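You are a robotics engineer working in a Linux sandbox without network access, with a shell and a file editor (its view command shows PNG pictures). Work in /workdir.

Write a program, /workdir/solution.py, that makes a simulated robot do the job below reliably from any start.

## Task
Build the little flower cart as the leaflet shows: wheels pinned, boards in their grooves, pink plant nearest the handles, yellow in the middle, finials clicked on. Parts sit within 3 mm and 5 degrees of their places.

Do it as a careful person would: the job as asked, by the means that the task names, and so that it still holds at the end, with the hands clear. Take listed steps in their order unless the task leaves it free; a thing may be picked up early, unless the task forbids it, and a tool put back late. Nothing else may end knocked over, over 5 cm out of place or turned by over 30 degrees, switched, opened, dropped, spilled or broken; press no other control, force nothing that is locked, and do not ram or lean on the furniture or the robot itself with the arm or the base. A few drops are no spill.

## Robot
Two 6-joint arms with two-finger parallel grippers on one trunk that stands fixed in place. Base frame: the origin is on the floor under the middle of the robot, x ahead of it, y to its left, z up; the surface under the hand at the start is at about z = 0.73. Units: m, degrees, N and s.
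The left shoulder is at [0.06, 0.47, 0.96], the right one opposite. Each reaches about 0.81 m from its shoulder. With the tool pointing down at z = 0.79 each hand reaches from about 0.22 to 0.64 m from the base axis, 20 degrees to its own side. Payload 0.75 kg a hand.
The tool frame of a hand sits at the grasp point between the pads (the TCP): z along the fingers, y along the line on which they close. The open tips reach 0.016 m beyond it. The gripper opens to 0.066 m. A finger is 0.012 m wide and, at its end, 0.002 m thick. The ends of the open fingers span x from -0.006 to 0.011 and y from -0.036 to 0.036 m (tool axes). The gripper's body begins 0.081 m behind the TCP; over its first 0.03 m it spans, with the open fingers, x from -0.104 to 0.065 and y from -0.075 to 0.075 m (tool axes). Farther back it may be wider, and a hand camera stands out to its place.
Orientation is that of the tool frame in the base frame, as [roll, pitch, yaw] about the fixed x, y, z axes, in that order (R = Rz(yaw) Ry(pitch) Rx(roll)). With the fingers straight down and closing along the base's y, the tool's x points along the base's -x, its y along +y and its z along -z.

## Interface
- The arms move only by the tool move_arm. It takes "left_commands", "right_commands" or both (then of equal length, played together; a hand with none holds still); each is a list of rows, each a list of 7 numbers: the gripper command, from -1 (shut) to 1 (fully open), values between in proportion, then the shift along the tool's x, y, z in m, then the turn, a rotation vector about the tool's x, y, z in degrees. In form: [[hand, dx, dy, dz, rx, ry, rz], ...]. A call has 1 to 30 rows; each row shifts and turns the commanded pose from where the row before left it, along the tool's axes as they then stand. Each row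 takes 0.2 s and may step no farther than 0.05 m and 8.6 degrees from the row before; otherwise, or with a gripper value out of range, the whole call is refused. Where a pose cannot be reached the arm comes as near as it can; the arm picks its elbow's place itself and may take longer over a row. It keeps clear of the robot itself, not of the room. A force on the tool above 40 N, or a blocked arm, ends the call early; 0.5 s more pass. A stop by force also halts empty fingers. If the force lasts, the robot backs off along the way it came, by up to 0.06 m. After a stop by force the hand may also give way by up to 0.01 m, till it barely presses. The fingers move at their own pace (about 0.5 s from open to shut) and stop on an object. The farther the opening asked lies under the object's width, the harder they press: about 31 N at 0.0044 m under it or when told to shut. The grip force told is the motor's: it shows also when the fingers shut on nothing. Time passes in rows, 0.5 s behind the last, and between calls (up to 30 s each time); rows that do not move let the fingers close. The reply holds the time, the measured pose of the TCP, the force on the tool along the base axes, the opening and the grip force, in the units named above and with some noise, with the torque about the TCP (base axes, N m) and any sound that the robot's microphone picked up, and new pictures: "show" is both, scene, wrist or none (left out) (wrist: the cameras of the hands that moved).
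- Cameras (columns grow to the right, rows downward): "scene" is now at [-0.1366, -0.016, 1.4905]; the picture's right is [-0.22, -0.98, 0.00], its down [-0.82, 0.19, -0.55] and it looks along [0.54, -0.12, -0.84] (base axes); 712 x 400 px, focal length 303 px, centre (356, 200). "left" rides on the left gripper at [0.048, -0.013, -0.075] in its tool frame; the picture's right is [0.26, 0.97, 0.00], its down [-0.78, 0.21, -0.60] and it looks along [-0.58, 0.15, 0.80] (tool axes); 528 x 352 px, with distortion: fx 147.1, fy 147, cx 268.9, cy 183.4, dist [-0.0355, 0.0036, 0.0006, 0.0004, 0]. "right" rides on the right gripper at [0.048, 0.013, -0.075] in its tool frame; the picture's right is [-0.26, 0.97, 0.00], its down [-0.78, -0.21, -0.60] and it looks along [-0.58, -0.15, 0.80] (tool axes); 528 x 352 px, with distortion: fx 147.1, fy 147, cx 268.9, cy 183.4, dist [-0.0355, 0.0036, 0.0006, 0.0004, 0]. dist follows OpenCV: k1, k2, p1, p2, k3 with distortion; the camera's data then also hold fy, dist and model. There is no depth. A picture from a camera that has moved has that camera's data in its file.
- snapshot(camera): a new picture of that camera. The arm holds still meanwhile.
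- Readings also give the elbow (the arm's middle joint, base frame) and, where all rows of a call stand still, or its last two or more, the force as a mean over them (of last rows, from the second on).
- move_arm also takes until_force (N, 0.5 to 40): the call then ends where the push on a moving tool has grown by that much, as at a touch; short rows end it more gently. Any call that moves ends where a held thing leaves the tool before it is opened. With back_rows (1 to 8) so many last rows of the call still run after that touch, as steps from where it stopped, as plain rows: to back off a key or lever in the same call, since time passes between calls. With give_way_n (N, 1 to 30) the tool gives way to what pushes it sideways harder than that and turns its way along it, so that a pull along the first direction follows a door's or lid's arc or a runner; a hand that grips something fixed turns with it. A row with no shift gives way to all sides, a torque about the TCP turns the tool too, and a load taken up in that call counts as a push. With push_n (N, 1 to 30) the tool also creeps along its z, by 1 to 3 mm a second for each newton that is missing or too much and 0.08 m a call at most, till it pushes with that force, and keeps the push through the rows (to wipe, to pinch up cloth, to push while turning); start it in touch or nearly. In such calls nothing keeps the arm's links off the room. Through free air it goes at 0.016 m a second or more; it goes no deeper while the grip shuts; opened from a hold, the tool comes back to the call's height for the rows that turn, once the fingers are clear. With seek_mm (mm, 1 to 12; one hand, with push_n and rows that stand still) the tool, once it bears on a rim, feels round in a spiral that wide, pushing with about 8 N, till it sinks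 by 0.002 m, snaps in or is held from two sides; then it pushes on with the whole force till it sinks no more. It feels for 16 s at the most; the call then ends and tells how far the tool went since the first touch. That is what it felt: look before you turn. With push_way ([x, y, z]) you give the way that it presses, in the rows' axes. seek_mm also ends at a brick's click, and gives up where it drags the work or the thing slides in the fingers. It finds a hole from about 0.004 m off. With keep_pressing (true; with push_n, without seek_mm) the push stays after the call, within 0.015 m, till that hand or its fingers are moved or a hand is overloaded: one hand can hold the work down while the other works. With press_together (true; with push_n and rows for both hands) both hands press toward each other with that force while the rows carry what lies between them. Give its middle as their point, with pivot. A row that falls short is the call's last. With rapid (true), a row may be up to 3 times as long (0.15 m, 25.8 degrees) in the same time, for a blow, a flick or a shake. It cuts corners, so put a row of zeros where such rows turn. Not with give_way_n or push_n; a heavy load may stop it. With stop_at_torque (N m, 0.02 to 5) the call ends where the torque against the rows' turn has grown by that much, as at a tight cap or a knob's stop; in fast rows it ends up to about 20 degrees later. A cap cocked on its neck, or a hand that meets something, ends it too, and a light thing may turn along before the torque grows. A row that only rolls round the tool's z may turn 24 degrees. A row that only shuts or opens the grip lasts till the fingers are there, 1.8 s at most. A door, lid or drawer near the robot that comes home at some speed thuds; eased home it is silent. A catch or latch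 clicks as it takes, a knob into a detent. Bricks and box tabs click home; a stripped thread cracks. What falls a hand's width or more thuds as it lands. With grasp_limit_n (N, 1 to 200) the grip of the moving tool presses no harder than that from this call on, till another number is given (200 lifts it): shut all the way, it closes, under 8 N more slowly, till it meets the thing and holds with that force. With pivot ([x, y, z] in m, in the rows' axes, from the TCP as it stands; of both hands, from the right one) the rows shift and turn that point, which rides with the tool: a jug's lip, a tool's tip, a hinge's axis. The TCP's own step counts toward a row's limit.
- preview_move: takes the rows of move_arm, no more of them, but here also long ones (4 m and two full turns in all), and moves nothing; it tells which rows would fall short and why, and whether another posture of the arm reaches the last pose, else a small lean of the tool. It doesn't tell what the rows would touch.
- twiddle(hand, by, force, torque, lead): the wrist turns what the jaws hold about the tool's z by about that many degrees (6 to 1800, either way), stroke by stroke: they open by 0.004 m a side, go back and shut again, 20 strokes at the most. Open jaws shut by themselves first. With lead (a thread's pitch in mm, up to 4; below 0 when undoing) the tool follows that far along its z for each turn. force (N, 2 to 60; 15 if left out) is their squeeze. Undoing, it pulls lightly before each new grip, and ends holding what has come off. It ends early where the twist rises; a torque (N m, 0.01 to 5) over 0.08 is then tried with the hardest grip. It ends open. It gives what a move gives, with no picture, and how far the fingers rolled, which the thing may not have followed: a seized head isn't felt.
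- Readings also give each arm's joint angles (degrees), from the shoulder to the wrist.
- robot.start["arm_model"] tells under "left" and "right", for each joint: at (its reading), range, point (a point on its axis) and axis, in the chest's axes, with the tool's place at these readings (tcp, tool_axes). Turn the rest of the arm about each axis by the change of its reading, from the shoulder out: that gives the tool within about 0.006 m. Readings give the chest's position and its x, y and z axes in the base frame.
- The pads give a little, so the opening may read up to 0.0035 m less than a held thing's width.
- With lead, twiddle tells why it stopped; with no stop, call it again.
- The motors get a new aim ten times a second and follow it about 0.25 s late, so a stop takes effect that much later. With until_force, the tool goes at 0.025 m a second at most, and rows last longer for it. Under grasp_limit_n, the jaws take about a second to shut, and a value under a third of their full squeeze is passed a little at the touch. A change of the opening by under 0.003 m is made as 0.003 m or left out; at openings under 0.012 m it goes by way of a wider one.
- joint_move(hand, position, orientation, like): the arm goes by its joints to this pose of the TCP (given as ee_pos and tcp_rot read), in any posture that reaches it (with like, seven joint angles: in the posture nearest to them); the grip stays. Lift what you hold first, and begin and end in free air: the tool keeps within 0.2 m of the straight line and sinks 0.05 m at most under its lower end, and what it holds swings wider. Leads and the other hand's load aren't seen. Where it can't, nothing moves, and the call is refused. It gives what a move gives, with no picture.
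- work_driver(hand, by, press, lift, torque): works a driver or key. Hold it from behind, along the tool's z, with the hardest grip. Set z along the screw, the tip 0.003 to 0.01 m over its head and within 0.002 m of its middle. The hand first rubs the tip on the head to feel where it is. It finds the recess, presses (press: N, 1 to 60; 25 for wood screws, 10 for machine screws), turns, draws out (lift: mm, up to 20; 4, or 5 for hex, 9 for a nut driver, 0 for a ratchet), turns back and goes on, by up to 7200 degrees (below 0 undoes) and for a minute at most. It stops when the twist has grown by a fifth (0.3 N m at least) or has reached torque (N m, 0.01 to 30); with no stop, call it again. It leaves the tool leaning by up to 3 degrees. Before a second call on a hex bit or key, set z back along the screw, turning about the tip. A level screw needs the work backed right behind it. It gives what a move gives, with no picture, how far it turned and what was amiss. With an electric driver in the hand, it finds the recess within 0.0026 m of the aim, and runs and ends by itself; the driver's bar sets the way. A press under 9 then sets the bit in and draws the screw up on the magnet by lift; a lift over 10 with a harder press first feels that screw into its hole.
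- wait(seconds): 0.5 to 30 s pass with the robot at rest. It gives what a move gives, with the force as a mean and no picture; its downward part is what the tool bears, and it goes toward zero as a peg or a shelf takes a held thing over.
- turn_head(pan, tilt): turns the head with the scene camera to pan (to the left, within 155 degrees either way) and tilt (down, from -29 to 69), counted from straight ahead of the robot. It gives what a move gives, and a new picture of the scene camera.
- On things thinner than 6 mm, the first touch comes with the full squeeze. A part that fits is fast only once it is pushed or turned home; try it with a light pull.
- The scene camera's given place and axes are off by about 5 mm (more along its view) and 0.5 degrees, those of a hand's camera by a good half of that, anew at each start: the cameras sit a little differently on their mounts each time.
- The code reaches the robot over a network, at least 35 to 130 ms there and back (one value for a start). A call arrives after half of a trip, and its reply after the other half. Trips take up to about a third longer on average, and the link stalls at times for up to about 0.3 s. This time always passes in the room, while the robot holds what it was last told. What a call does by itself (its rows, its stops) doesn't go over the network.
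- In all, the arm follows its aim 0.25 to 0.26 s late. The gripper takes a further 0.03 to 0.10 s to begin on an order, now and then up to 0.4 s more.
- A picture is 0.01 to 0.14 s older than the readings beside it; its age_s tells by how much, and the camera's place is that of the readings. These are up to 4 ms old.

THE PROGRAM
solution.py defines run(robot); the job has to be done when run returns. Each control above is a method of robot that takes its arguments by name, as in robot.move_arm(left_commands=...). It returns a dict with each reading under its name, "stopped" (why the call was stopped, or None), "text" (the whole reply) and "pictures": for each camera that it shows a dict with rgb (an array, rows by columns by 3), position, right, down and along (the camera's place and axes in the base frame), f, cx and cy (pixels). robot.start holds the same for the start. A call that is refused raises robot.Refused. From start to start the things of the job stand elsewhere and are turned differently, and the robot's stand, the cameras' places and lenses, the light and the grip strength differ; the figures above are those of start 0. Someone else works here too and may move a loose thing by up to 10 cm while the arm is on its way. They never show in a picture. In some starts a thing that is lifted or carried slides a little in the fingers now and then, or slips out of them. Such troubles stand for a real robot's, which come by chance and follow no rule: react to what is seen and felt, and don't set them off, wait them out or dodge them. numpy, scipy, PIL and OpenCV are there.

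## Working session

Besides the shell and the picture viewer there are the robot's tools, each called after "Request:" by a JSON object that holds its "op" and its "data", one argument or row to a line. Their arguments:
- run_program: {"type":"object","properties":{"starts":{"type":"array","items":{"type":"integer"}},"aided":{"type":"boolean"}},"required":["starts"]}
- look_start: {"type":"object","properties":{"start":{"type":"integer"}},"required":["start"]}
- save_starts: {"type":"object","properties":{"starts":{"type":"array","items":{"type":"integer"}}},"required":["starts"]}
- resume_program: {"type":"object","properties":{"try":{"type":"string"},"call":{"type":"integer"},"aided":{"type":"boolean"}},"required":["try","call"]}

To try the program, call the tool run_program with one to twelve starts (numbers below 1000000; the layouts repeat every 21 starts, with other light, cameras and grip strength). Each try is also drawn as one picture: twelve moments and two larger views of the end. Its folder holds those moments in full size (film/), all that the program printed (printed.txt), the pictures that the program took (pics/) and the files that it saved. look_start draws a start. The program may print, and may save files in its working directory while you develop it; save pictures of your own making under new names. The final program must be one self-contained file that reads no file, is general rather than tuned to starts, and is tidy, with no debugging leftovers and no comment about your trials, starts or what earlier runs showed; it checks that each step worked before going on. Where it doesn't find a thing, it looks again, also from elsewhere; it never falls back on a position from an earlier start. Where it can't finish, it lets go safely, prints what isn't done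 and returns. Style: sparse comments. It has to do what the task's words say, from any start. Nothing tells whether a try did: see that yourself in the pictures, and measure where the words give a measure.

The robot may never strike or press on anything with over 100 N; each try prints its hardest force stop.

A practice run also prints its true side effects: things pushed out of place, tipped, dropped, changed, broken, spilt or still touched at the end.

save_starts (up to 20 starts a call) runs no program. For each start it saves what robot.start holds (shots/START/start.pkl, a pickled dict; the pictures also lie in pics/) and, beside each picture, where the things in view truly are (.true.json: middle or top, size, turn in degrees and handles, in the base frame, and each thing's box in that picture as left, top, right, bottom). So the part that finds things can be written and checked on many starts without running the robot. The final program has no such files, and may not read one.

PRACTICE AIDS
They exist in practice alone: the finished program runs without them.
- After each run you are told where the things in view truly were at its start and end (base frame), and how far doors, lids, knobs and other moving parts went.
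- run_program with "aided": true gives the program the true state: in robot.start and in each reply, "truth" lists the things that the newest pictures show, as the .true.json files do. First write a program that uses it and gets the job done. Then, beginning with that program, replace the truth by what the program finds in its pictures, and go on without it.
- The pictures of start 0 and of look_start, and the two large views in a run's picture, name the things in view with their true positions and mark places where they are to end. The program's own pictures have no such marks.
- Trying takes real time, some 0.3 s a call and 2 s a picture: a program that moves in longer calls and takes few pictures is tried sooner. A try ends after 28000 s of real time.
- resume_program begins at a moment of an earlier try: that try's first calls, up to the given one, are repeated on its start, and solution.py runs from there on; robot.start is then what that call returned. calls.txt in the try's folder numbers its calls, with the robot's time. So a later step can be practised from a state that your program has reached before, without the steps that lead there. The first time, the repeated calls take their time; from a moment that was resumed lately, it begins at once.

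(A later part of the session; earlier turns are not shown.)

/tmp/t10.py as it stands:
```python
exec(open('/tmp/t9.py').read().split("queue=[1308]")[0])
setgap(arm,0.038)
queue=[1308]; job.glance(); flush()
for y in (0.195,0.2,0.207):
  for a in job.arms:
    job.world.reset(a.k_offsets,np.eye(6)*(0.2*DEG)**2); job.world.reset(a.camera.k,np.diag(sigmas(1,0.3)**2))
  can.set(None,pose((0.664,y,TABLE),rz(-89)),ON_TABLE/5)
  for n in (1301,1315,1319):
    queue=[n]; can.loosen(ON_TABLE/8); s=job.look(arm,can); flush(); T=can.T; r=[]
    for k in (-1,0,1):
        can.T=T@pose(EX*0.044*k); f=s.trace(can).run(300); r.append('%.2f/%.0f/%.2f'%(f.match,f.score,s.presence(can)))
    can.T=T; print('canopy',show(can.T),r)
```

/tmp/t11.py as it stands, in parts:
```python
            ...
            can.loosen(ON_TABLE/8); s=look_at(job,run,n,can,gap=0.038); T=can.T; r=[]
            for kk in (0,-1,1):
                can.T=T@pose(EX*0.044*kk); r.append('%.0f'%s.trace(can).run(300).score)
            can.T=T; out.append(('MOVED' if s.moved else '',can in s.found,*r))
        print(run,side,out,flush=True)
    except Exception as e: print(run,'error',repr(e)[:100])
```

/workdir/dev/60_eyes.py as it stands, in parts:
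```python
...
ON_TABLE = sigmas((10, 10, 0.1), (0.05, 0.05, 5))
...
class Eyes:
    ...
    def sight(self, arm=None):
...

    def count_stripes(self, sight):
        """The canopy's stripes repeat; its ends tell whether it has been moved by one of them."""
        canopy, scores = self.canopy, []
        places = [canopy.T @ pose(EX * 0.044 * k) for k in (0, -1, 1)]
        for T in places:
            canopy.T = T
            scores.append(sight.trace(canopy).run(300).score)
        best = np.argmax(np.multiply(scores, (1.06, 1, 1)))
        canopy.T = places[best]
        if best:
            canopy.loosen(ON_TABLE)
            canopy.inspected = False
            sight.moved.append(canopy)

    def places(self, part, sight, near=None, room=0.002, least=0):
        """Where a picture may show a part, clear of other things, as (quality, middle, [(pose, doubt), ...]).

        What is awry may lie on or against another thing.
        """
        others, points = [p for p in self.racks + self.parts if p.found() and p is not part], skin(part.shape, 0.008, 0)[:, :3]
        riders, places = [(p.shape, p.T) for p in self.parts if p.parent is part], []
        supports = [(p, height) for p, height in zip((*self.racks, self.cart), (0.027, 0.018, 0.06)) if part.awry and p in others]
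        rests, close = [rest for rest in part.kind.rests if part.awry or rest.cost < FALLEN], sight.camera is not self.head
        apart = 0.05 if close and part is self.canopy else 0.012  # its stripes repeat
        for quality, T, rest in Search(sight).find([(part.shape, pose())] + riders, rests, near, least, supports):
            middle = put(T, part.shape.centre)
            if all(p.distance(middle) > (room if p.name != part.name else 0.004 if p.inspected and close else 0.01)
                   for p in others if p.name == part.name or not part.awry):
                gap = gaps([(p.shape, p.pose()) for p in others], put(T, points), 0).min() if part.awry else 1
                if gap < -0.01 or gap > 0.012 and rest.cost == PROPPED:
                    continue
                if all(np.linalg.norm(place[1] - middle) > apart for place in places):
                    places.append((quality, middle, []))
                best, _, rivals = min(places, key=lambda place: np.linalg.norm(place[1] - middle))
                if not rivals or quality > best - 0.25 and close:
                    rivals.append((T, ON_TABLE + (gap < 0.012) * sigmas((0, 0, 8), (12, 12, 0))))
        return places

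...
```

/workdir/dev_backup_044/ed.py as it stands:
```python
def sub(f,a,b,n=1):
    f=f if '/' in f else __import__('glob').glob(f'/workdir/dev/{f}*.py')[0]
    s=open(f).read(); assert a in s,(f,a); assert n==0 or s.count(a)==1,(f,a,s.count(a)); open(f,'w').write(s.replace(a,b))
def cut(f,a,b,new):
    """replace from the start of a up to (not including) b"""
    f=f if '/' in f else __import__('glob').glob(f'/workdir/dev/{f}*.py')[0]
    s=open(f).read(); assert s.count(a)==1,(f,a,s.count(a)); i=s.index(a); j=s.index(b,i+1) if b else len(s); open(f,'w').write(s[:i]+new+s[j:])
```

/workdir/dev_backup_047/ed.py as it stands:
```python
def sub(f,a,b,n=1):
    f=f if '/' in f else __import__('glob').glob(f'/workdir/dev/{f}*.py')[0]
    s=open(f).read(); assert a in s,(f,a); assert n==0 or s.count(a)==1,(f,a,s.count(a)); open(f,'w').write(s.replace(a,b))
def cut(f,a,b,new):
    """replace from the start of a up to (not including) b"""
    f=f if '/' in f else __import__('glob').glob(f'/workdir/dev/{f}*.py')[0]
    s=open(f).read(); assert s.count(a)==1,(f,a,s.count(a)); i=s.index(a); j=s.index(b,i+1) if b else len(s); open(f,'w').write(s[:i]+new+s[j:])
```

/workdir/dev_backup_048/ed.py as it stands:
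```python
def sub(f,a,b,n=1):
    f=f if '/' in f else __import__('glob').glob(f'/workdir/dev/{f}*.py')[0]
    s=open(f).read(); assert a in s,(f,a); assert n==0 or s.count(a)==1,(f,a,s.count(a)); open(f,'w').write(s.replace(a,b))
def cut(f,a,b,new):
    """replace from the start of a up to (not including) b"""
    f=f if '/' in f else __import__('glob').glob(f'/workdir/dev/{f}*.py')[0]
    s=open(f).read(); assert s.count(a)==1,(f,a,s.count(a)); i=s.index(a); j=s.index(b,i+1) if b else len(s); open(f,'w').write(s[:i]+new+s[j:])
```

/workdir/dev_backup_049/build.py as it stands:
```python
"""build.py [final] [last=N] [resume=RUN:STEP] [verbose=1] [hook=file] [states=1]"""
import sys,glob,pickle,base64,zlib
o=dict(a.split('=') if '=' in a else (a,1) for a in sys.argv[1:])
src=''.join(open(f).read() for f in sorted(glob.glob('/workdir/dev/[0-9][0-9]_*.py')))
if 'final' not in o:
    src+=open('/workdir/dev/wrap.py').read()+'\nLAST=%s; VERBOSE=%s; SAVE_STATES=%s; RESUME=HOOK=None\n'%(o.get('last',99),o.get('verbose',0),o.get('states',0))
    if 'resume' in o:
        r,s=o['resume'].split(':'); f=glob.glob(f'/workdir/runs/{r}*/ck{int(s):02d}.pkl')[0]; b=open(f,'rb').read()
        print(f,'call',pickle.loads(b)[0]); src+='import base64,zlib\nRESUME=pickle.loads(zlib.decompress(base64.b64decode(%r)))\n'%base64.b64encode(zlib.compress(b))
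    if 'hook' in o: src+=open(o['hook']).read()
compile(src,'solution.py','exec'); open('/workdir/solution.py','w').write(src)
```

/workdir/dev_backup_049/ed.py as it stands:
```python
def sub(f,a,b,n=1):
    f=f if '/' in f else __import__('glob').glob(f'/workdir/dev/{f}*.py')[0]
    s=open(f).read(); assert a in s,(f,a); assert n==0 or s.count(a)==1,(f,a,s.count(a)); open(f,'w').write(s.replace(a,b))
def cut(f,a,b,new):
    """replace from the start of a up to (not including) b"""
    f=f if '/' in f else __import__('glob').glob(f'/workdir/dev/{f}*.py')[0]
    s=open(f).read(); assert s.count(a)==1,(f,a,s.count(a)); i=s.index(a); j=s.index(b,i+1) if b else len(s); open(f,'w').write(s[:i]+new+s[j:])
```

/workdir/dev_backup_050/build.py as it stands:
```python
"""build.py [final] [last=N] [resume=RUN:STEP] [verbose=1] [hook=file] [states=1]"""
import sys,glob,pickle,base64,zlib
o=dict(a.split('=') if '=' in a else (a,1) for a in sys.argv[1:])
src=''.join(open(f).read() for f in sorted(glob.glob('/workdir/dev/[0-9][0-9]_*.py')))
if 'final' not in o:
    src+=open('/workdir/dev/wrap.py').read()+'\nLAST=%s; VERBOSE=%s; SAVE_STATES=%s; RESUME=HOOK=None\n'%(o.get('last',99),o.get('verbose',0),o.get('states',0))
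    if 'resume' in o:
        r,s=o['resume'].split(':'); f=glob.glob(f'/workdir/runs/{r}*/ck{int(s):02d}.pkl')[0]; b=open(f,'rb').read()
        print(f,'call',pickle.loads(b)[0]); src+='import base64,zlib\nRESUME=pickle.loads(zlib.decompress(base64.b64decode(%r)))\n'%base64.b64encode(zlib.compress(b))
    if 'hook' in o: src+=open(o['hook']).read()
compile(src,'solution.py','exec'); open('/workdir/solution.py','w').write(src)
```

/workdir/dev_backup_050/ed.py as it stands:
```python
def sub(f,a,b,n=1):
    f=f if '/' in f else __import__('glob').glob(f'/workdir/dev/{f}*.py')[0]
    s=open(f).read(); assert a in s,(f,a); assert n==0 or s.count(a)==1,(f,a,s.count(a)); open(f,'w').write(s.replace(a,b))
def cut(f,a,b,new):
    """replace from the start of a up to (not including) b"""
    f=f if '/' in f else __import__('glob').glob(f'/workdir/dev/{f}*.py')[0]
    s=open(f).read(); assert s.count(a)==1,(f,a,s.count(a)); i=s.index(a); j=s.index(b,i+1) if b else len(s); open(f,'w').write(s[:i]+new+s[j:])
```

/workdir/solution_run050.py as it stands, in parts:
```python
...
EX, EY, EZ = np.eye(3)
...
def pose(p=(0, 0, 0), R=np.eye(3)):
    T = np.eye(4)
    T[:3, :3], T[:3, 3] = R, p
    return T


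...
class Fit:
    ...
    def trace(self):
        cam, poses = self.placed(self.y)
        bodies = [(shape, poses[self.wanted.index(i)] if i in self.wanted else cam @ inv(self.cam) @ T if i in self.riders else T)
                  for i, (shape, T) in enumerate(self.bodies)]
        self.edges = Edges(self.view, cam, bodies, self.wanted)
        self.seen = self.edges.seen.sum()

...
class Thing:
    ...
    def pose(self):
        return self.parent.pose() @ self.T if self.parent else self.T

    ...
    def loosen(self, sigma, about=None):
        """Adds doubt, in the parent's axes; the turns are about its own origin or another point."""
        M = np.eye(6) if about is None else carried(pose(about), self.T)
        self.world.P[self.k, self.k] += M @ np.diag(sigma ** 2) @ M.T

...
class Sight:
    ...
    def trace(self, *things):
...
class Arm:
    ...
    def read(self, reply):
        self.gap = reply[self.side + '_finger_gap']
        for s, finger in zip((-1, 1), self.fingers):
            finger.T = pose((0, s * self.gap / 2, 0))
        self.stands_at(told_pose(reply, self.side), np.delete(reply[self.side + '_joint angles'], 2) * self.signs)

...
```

View /workdir/pics/b.png

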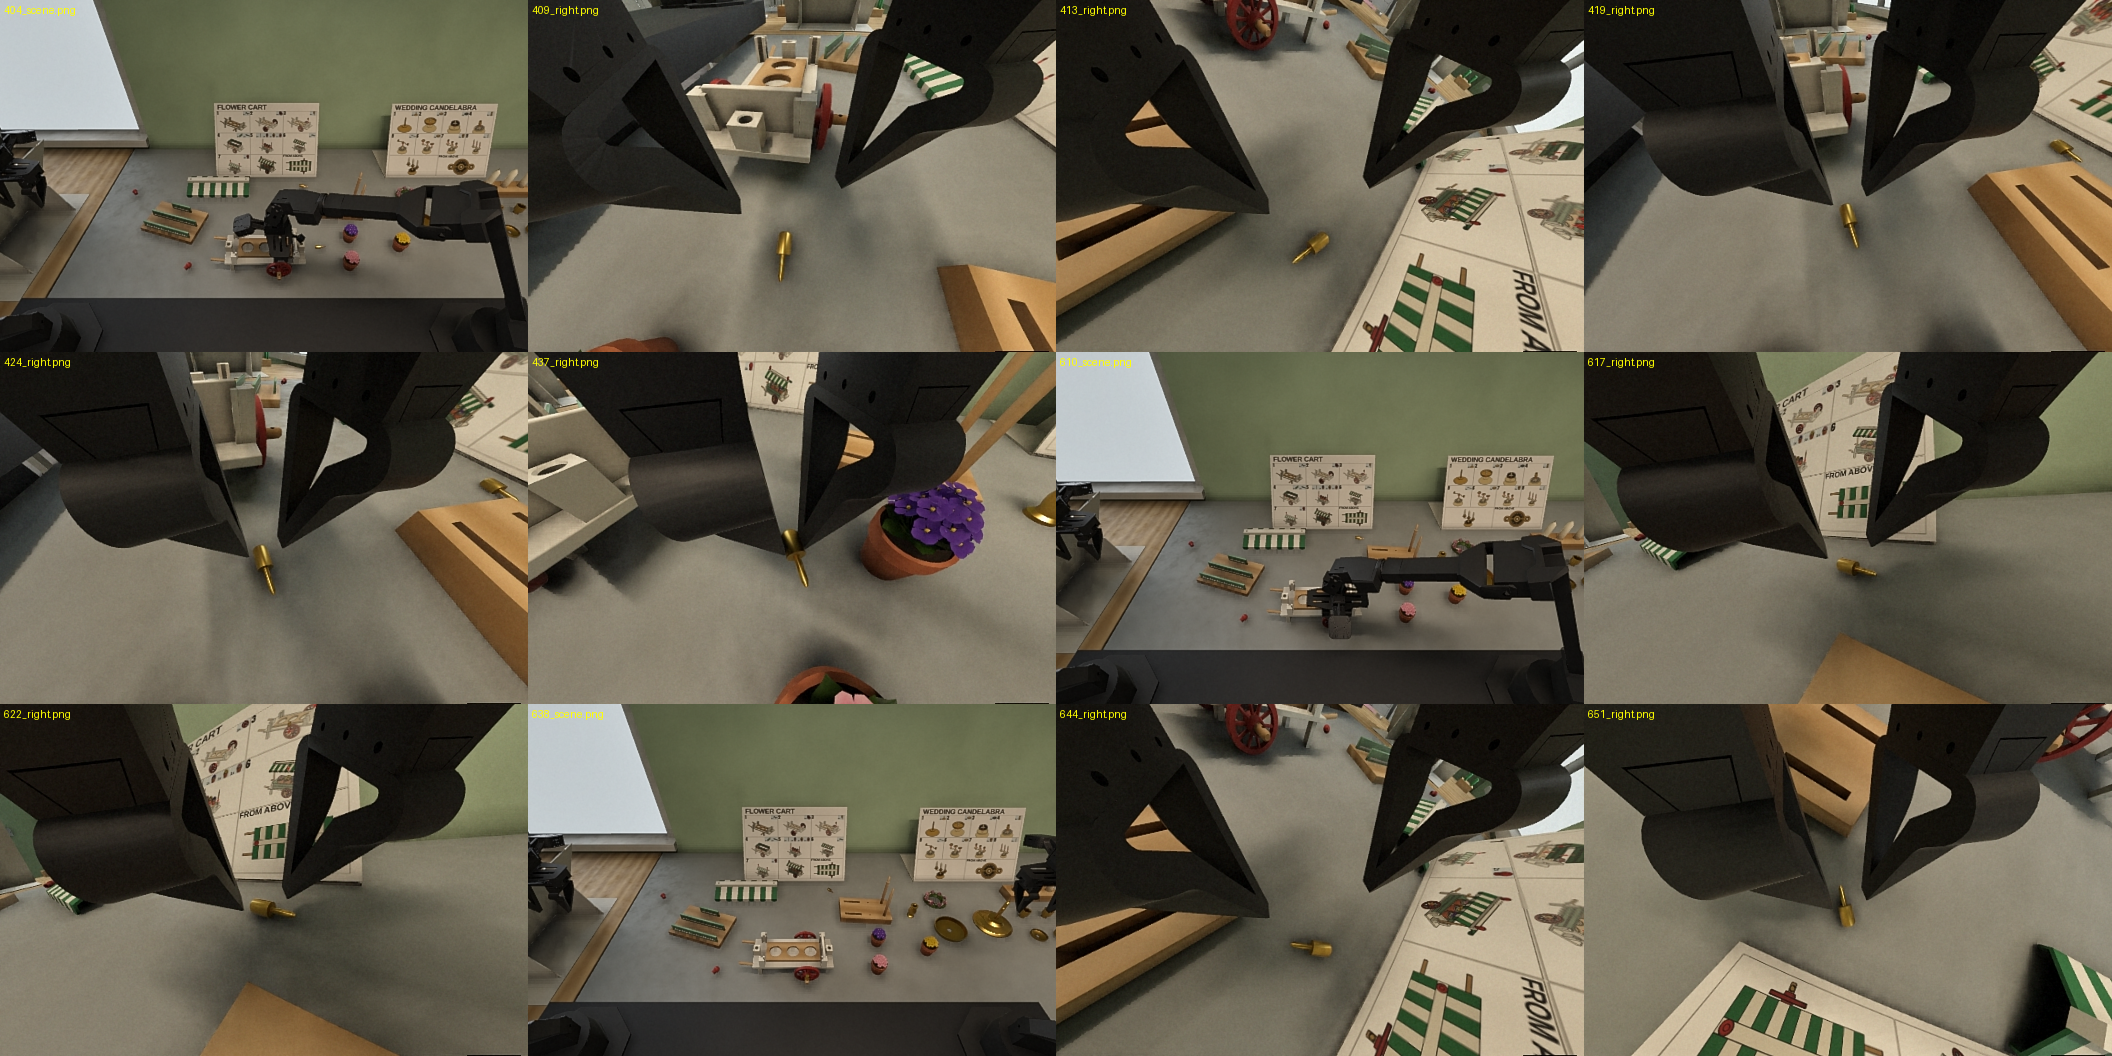

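View /workdir/pics/a.png

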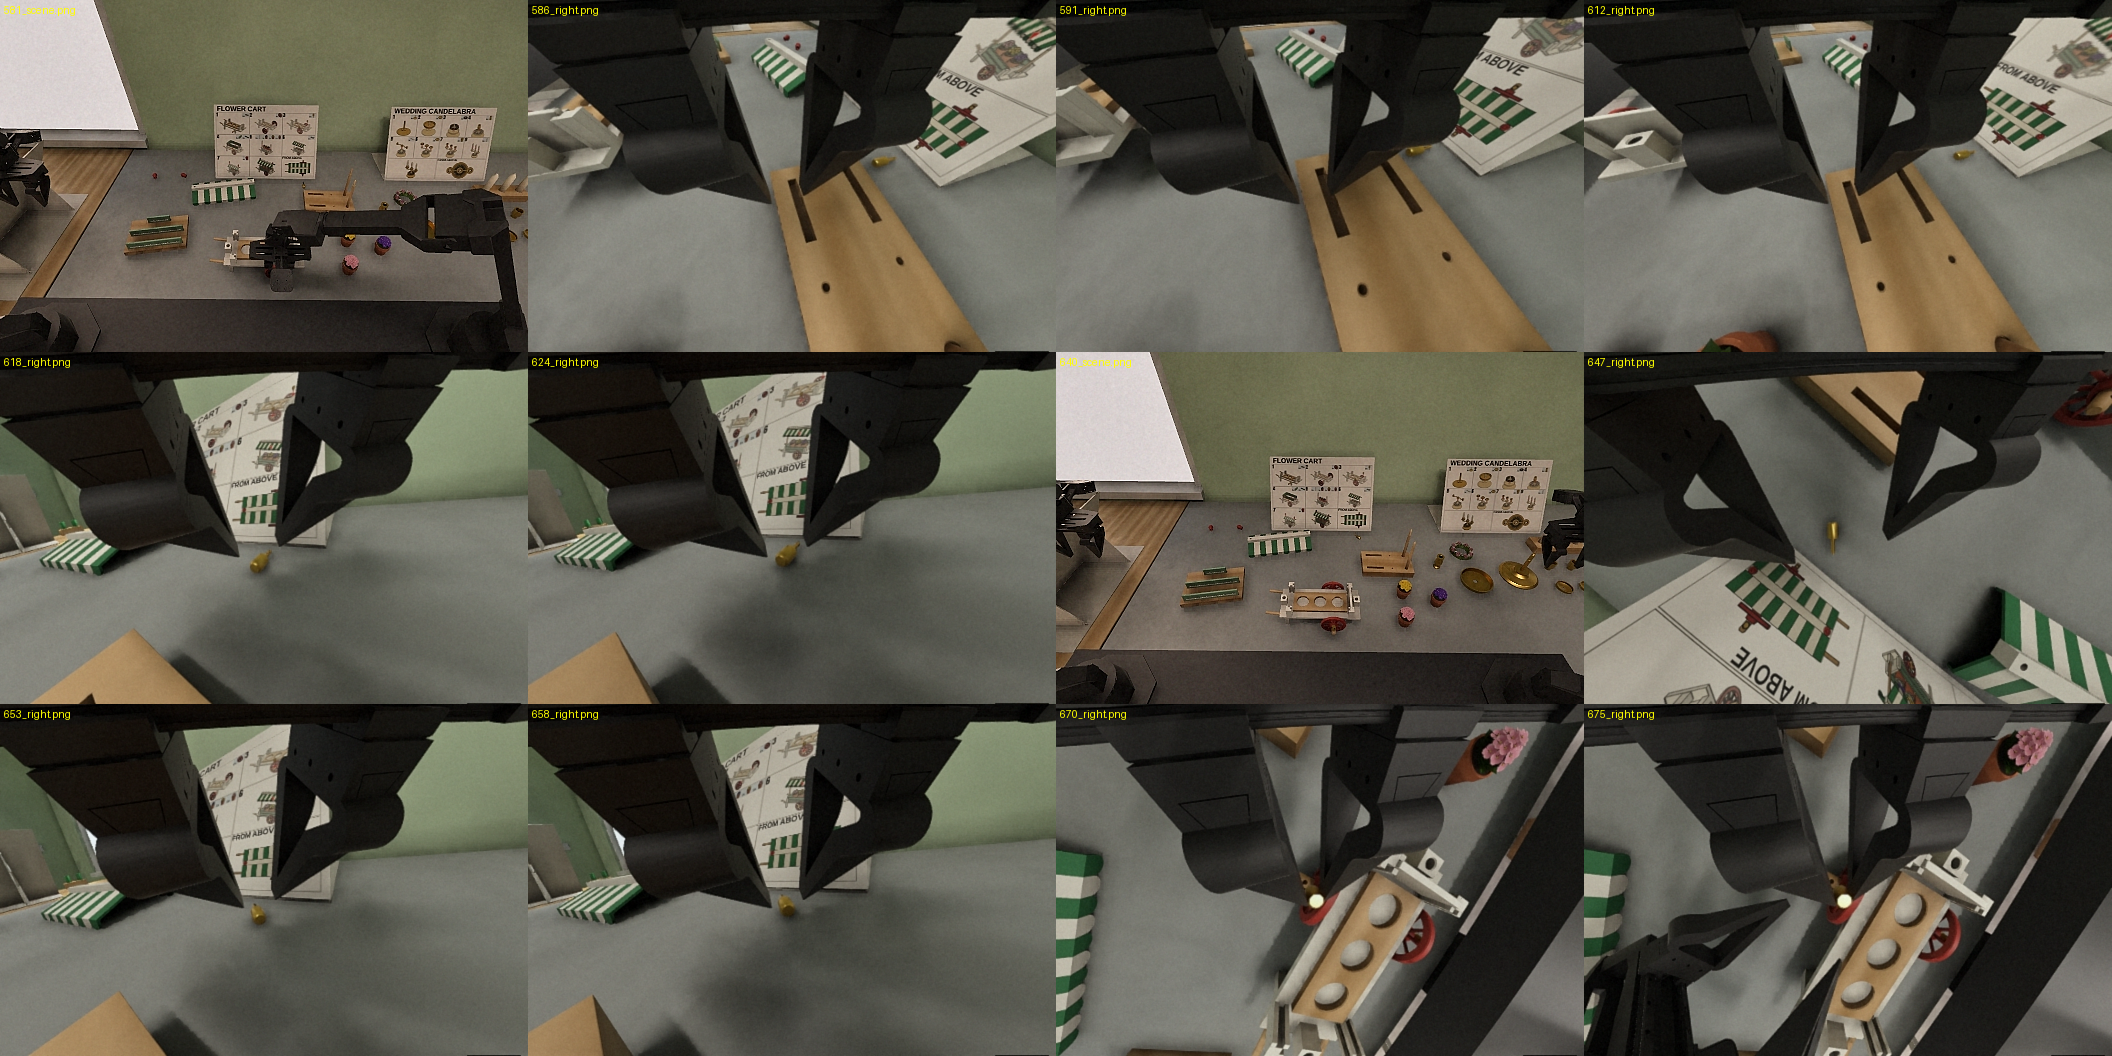

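```bash
cd /workdir && python - <<'E'
exec(open('dev/ed.py').read())
cut('60',"    def count_stripes(self, sight):","    def places(self",'''    def count_stripes(self, sight):
        """The canopy's stripes repeat, so it may be a stripe off. The match falls away where the model overruns an end."""
        canopy, matches = self.canopy, []
        places = [canopy.T @ pose(EX * 0.044 * k) for k in range(-2, 3)]
        for T in places:
            canopy.T = T
            matches.append(sight.trace(canopy).run(300).match)
        best = 1 + np.argmax(np.convolve(matches, (-1, 2.5, -1), 'valid') + (0, 0.05, 0))
        canopy.T = places[best]
        if best != 2:
            canopy.loosen(ON_TABLE)
            canopy.inspected = False
            sight.moved.append(canopy)

''')
s=open('/tmp/t11.py').read()
s=s.replace("for kk in (0,-1,1):","for kk in range(-3,4):").replace("r.append('%.0f'%s.trace(can).run(300).score)","r.append(round(float(s.trace(can).run(300).match),3))")
s=s.replace("out.append(('MOVED' if s.moved else '',can in s.found,*r))","out.append((bool(s.moved),can in s.found,r))").replace("print(run,side,out,flush=True)","print(repr((run,out)),flush=True)")
open('/tmp/t11.py','w').write(s)
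E
cd /tmp/scr; time (timeout 550 python /tmp/t11.py 0 > /tmp/o0.txt 2>&1 & timeout 550 python /tmp/t11.py 1 > /tmp/o1.txt 2>&1; wait); python - <<'E'
import numpy as np
for l in list(open('/tmp/o0.txt'))+list(open('/tmp/o1.txt')):
    if not l.startswith('('): print(l.strip()); continue
    run,out=eval(l)
    for moved,found,r in out:
        c=np.convolve(r,(-1,2.5,-1),'valid')
        print(run,moved,found,' '.join('%.2f'%x for x in r),'| lead %.2f'%(c[2]-max(c[1],c[3])),[int(np.argmax(c[i:i+3]+(0,0.05,0))+i-2) for i in range(3)])
E
```

```text
043_start41 False True 0.55 0.70 0.85 0.98 0.97 0.95 0.92 | lead 0.14 [0, 0, 0]
043_start41 False True 0.49 0.68 0.83 0.98 0.97 0.97 0.93 | lead 0.16 [0, 0, 0]
043_start68 False True 0.47 0.65 0.82 0.95 0.94 0.93 0.91 | lead 0.13 [0, 0, 0]
043_start68 False True 0.46 0.68 0.84 0.96 0.95 0.95 0.93 | lead 0.16 [0, 0, 0]
043_start73 False True 0.41 0.43 0.61 0.80 0.53 0.47 0.46 | lead 0.56 [0, 0, 0]
043_start73 False True 0.14 0.26 0.41 0.73 0.46 0.47 0.37 | lead 0.93 [0, 0, 0]
043_start75 False True 0.95 0.97 0.97 0.97 0.77 0.61 0.48 | lead 0.19 [0, 0, 0]
043_start75 False True 0.94 0.96 0.97 0.98 0.77 0.62 0.45 | lead 0.23 [0, 0, 0]
043_start82 False True 0.55 0.63 0.76 0.97 0.95 0.93 0.93 | lead 0.26 [0, 0, 0]
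043_start82 False True 0.46 0.62 0.76 0.97 0.97 0.96 0.95 | lead 0.22 [0, 0, 0]
043_start90 False True 0.56 0.63 0.77 0.97 0.91 0.90 0.90 | lead 0.34 [0, 0, 0]
043_start90 False True 0.53 0.63 0.78 0.98 0.97 0.97 0.95 | lead 0.23 [0, 0, 0]
045_start108 False True 0.40 0.70 0.86 0.98 0.96 0.95 0.93 | lead 0.17 [0, 0, 0]
045_start108 False True 0.49 0.68 0.87 0.98 0.96 0.94 0.92 | lead 0.11 [0, 0, 0]
046_start109 True False 0.03 0.02 0.02 0.02 0.01 0.01 0.01 | lead -0.01 [-1, 0, 1]
046_start109 True False 0.03 0.03 0.02 0.01 0.01 0.00 0.00 | lead -0.01 [-1, 0, 1]
047_start112 False True 0.49 0.74 0.88 0.97 0.96 0.95 0.93 | lead 0.12 [0, 0, 0]
047_start112 False True 0.46 0.73 0.87 0.97 0.95 0.94 0.90 | lead 0.13 [0, 0, 0]
047_start114 True True 0.45 0.63 0.94 0.95 0.59 0.47 0.45 | lead 0.05 [-1, 0, 0]
047_start114 False False 0.57 0.61 0.70 0.90 0.78 0.60 0.44 | lead 0.32 [0, 0, 0]
047_start116 False True 0.48 0.67 0.85 0.98 0.96 0.96 0.94 | lead 0.13 [0, 0, 0]
047_start116 False True 0.47 0.69 0.85 0.98 0.97 0.96 0.93 | lead 0.15 [0, 0, 0]
047_start118 False True 0.50 0.69 0.87 0.99 0.97 0.97 0.95 | lead 0.14 [0, 0, 0]
047_start118 False True 0.47 0.70 0.86 0.99 0.97 0.96 0.94 | lead 0.16 [0, 0, 0]
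047_start120 False True 0.49 0.68 0.86 0.98 0.97 0.96 0.94 | lead 0.15 [0, 0, 0]
047_start120 False True 0.46 0.69 0.85 0.99 0.97 0.96 0.94 | lead 0.17 [0, 0, 0]
047_start122 False True 0.46 0.64 0.82 0.93 0.80 0.79 0.77 | lead 0.20 [0, 0, 0]
047_start122 False True 0.46 0.60 0.79 0.93 0.86 0.85 0.83 | lead 0.21 [0, 0, 0]
043_start20 False True 0.53 0.66 0.81 0.97 0.96 0.96 0.94 | lead 0.19 [0, 0, 0]
043_start20 False True 0.47 0.66 0.83 0.97 0.96 0.96 0.92 | lead 0.17 [0, 0, 0]
043_start62 False True 0.45 0.63 0.80 0.91 0.90 0.89 0.87 | lead 0.13 [0, 0, 0]
043_start62 False True 0.45 0.66 0.81 0.94 0.93 0.92 0.91 | lead 0.14 [0, 0, 0]
043_start70 False True 0.47 0.70 0.83 0.93 0.91 0.90 0.87 | lead 0.11 [0, 0, 0]
043_start70 False True 0.44 0.72 0.88 0.96 0.94 0.94 0.89 | lead 0.06 [0, 0, 0]
043_start74 False True 0.50 0.69 0.87 0.99 0.98 0.97 0.95 | lead 0.14 [0, 0, 0]
043_start74 False True 0.47 0.69 0.86 0.99 0.97 0.97 0.93 | lead 0.16 [0, 0, 0]
043_start78 False True 0.49 0.72 0.85 0.97 0.97 0.96 0.94 | lead 0.12 [0, 0, 0]
043_start78 False True 0.48 0.69 0.85 0.97 0.96 0.96 0.91 | lead 0.14 [0, 0, 0]
043_start85 False True 0.57 0.65 0.78 0.98 0.93 0.92 0.92 | lead 0.30 [0, 0, 0]
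043_start85 False True 0.51 0.63 0.77 0.98 0.97 0.97 0.95 | lead 0.23 [0, 0, 0]
045_start105 False True 0.46 0.73 0.86 0.97 0.95 0.95 0.92 | lead 0.14 [0, 0, 0]
045_start105 False True 0.43 0.72 0.86 0.98 0.97 0.95 0.91 | lead 0.14 [0, 0, 0]
045_start109 False True 0.47 0.74 0.87 0.99 0.98 0.96 0.94 | lead 0.14 [0, 0, 0]
045_start109 False True 0.43 0.72 0.91 0.99 0.98 0.97 0.94 | lead 0.03 [-1, 0, 0]
047_start111 False True 0.53 0.64 0.79 0.99 0.97 0.97 0.96 | lead 0.22 [0, 0, 0]
047_start111 False True 0.50 0.66 0.78 0.99 0.98 0.98 0.96 | lead 0.22 [0, 0, 0]
047_start113 False True 0.48 0.44 0.64 0.80 0.51 0.44 0.43 | lead 0.50 [0, 0, 0]
047_start113 False True 0.18 0.29 0.42 0.75 0.47 0.45 0.36 | lead 1.00 [0, 0, 0]
047_start115 False True 0.43 0.47 0.64 0.86 0.53 0.46 0.46 | lead 0.69 [0, 0, 0]
047_start115 False True 0.21 0.33 0.46 0.83 0.49 0.45 0.36 | lead 1.15 [0, 0, 0]
047_start117 False True 0.96 0.98 0.98 0.99 0.79 0.63 0.52 | lead 0.20 [0, 0, 0]
047_start117 False True 0.96 0.97 0.98 0.99 0.78 0.64 0.47 | lead 0.23 [0, 0, 0]
047_start119 False True 0.46 0.63 0.85 0.98 0.91 0.91 0.88 | lead 0.17 [0, 0, 0]
047_start119 False True 0.47 0.61 0.84 0.99 0.94 0.93 0.92 | lead 0.18 [0, 0, 0]
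047_start121 False True 0.49 0.68 0.85 0.97 0.96 0.95 0.93 | lead 0.14 [0, 0, 0]
047_start121 False True 0.45 0.67 0.88 0.98 0.97 0.96 0.92 | lead 0.07 [0, 0, 0]
real	1m17.698s
user	2m32.385s
sys	0m1.162s
```

```bash
cd /tmp/scr && python /tmp/t10.py 2>&1 | tail -n +7 | grep canopy | cut -c1-200; cd /workdir && python dev/build.py final && awk 'length>130' solution.py | wc -l && python -c "import solution" && cp solution.py solution_run051.py && cp -r dev dev_backup_051 && diff solution_run050.py solution.py
```

```text
  @1301 left: f0.73 !wheelR 0.26/27~8.2 !boardR 0.43/40~6.1 canopy 0.87/543~10.1 ;
canopy [670.2 235.4 730.0 | -0.0 -0.0 -91.1] ['0.97/197/0.38', '0.98/221/0.37', '0.87/166/0.38']
  @1315 left: f0.86 !wheelR 0.00/15~0.3 !boardR 0.00/5~0.1 canopy 0.97/553~1.3 ;
canopy [671.5 235.2 730.0 | 0.0 0.0 -91.1] ['0.96/176/0.30', '0.97/197/0.29', '0.87/158/0.28']
  @1319 left: f0.85 !wheelR 0.02/17~0.4 canopy 0.97/522~0.6 ;
canopy [671.9 235.2 730.0 | 0.0 0.0 -91.2] ['0.95/168/0.25', '0.97/192/0.25', '0.91/188/0.21']
  @1301 left: f0.83 !wheelR 0.22/26~4.1 !boardR 0.01/44~3.8 canopy 0.86/542~11.0 ;
canopy [670.0 239.1 730.0 | -0.0 0.0 -91.0] ['0.97/198/0.37', '0.98/222/0.37', '0.86/167/0.38']
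  @1315 left: f0.90 !wheelR 0.01/13~0.9 !boardR 0.00/9~0.4 canopy 0.97/556~1.3 ;
canopy [671.4 238.7 730.0 | -0.0 0.0 -91.0] ['0.96/176/0.30', '0.97/197/0.30', '0.87/157/0.28']
  @1319 left: f0.87 !wheelR 0.01/15~0.6 canopy 0.97/522~0.6 ;
canopy [671.8 238.7 730.0 | -0.0 0.0 -91.0] ['0.95/168/0.24', '0.97/192/0.24', '0.91/188/0.22']
  @1301 left: f0.84 !wheelR 0.25/23~6.0 !boardR 0.01/49~4.8 canopy 0.86/545~14.1 ;
canopy [670.2 244.3 730.0 | -0.0 0.0 -90.7] ['0.97/196/0.37', '0.98/220/0.37', '0.86/166/0.38']
  @1315 left: f0.92 !wheelR 0.00/12~1.1 !boardR 0.00/15~0.6 canopy 0.98/557~1.3 ;
canopy [671.7 243.8 730.0 | -0.0 0.0 -90.6] ['0.96/175/0.30', '0.97/196/0.30', '0.88/157/0.28']
  @1319 left: f0.87 !wheelR 0.00/12~0.7 canopy 0.97/522~0.6 ;
canopy [672.3 243.7 730.0 | -0.0 0.0 -90.7] ['0.95/169/0.24', '0.97/192/0.25', '0.91/189/0.22']
0
1771a1772,1773
>             if part is self.canopy and part.parent is None and part in sight.found:
>                 self.count_stripes(sight)
1772a1775,1788
> 
>     def count_stripes(self, sight):
>         """The canopy's stripes repeat, so it may be a stripe off. The match falls away where the model overruns an end."""
>         canopy, matches = self.canopy, []
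>         places = [canopy.T @ pose(EX * 0.044 * k) for k in range(-2, 3)]
>         for T in places:
>             canopy.T = T
>             matches.append(sight.trace(canopy).run(300).match)
>         best = 1 + np.argmax(np.convolve(matches, (-1, 2.5, -1), 'valid') + (0, 0.05, 0))
>         canopy.T = places[best]
>         if best != 2:
>             canopy.loosen(ON_TABLE)
>             canopy.inspected = False
>             sight.moved.append(canopy)
```

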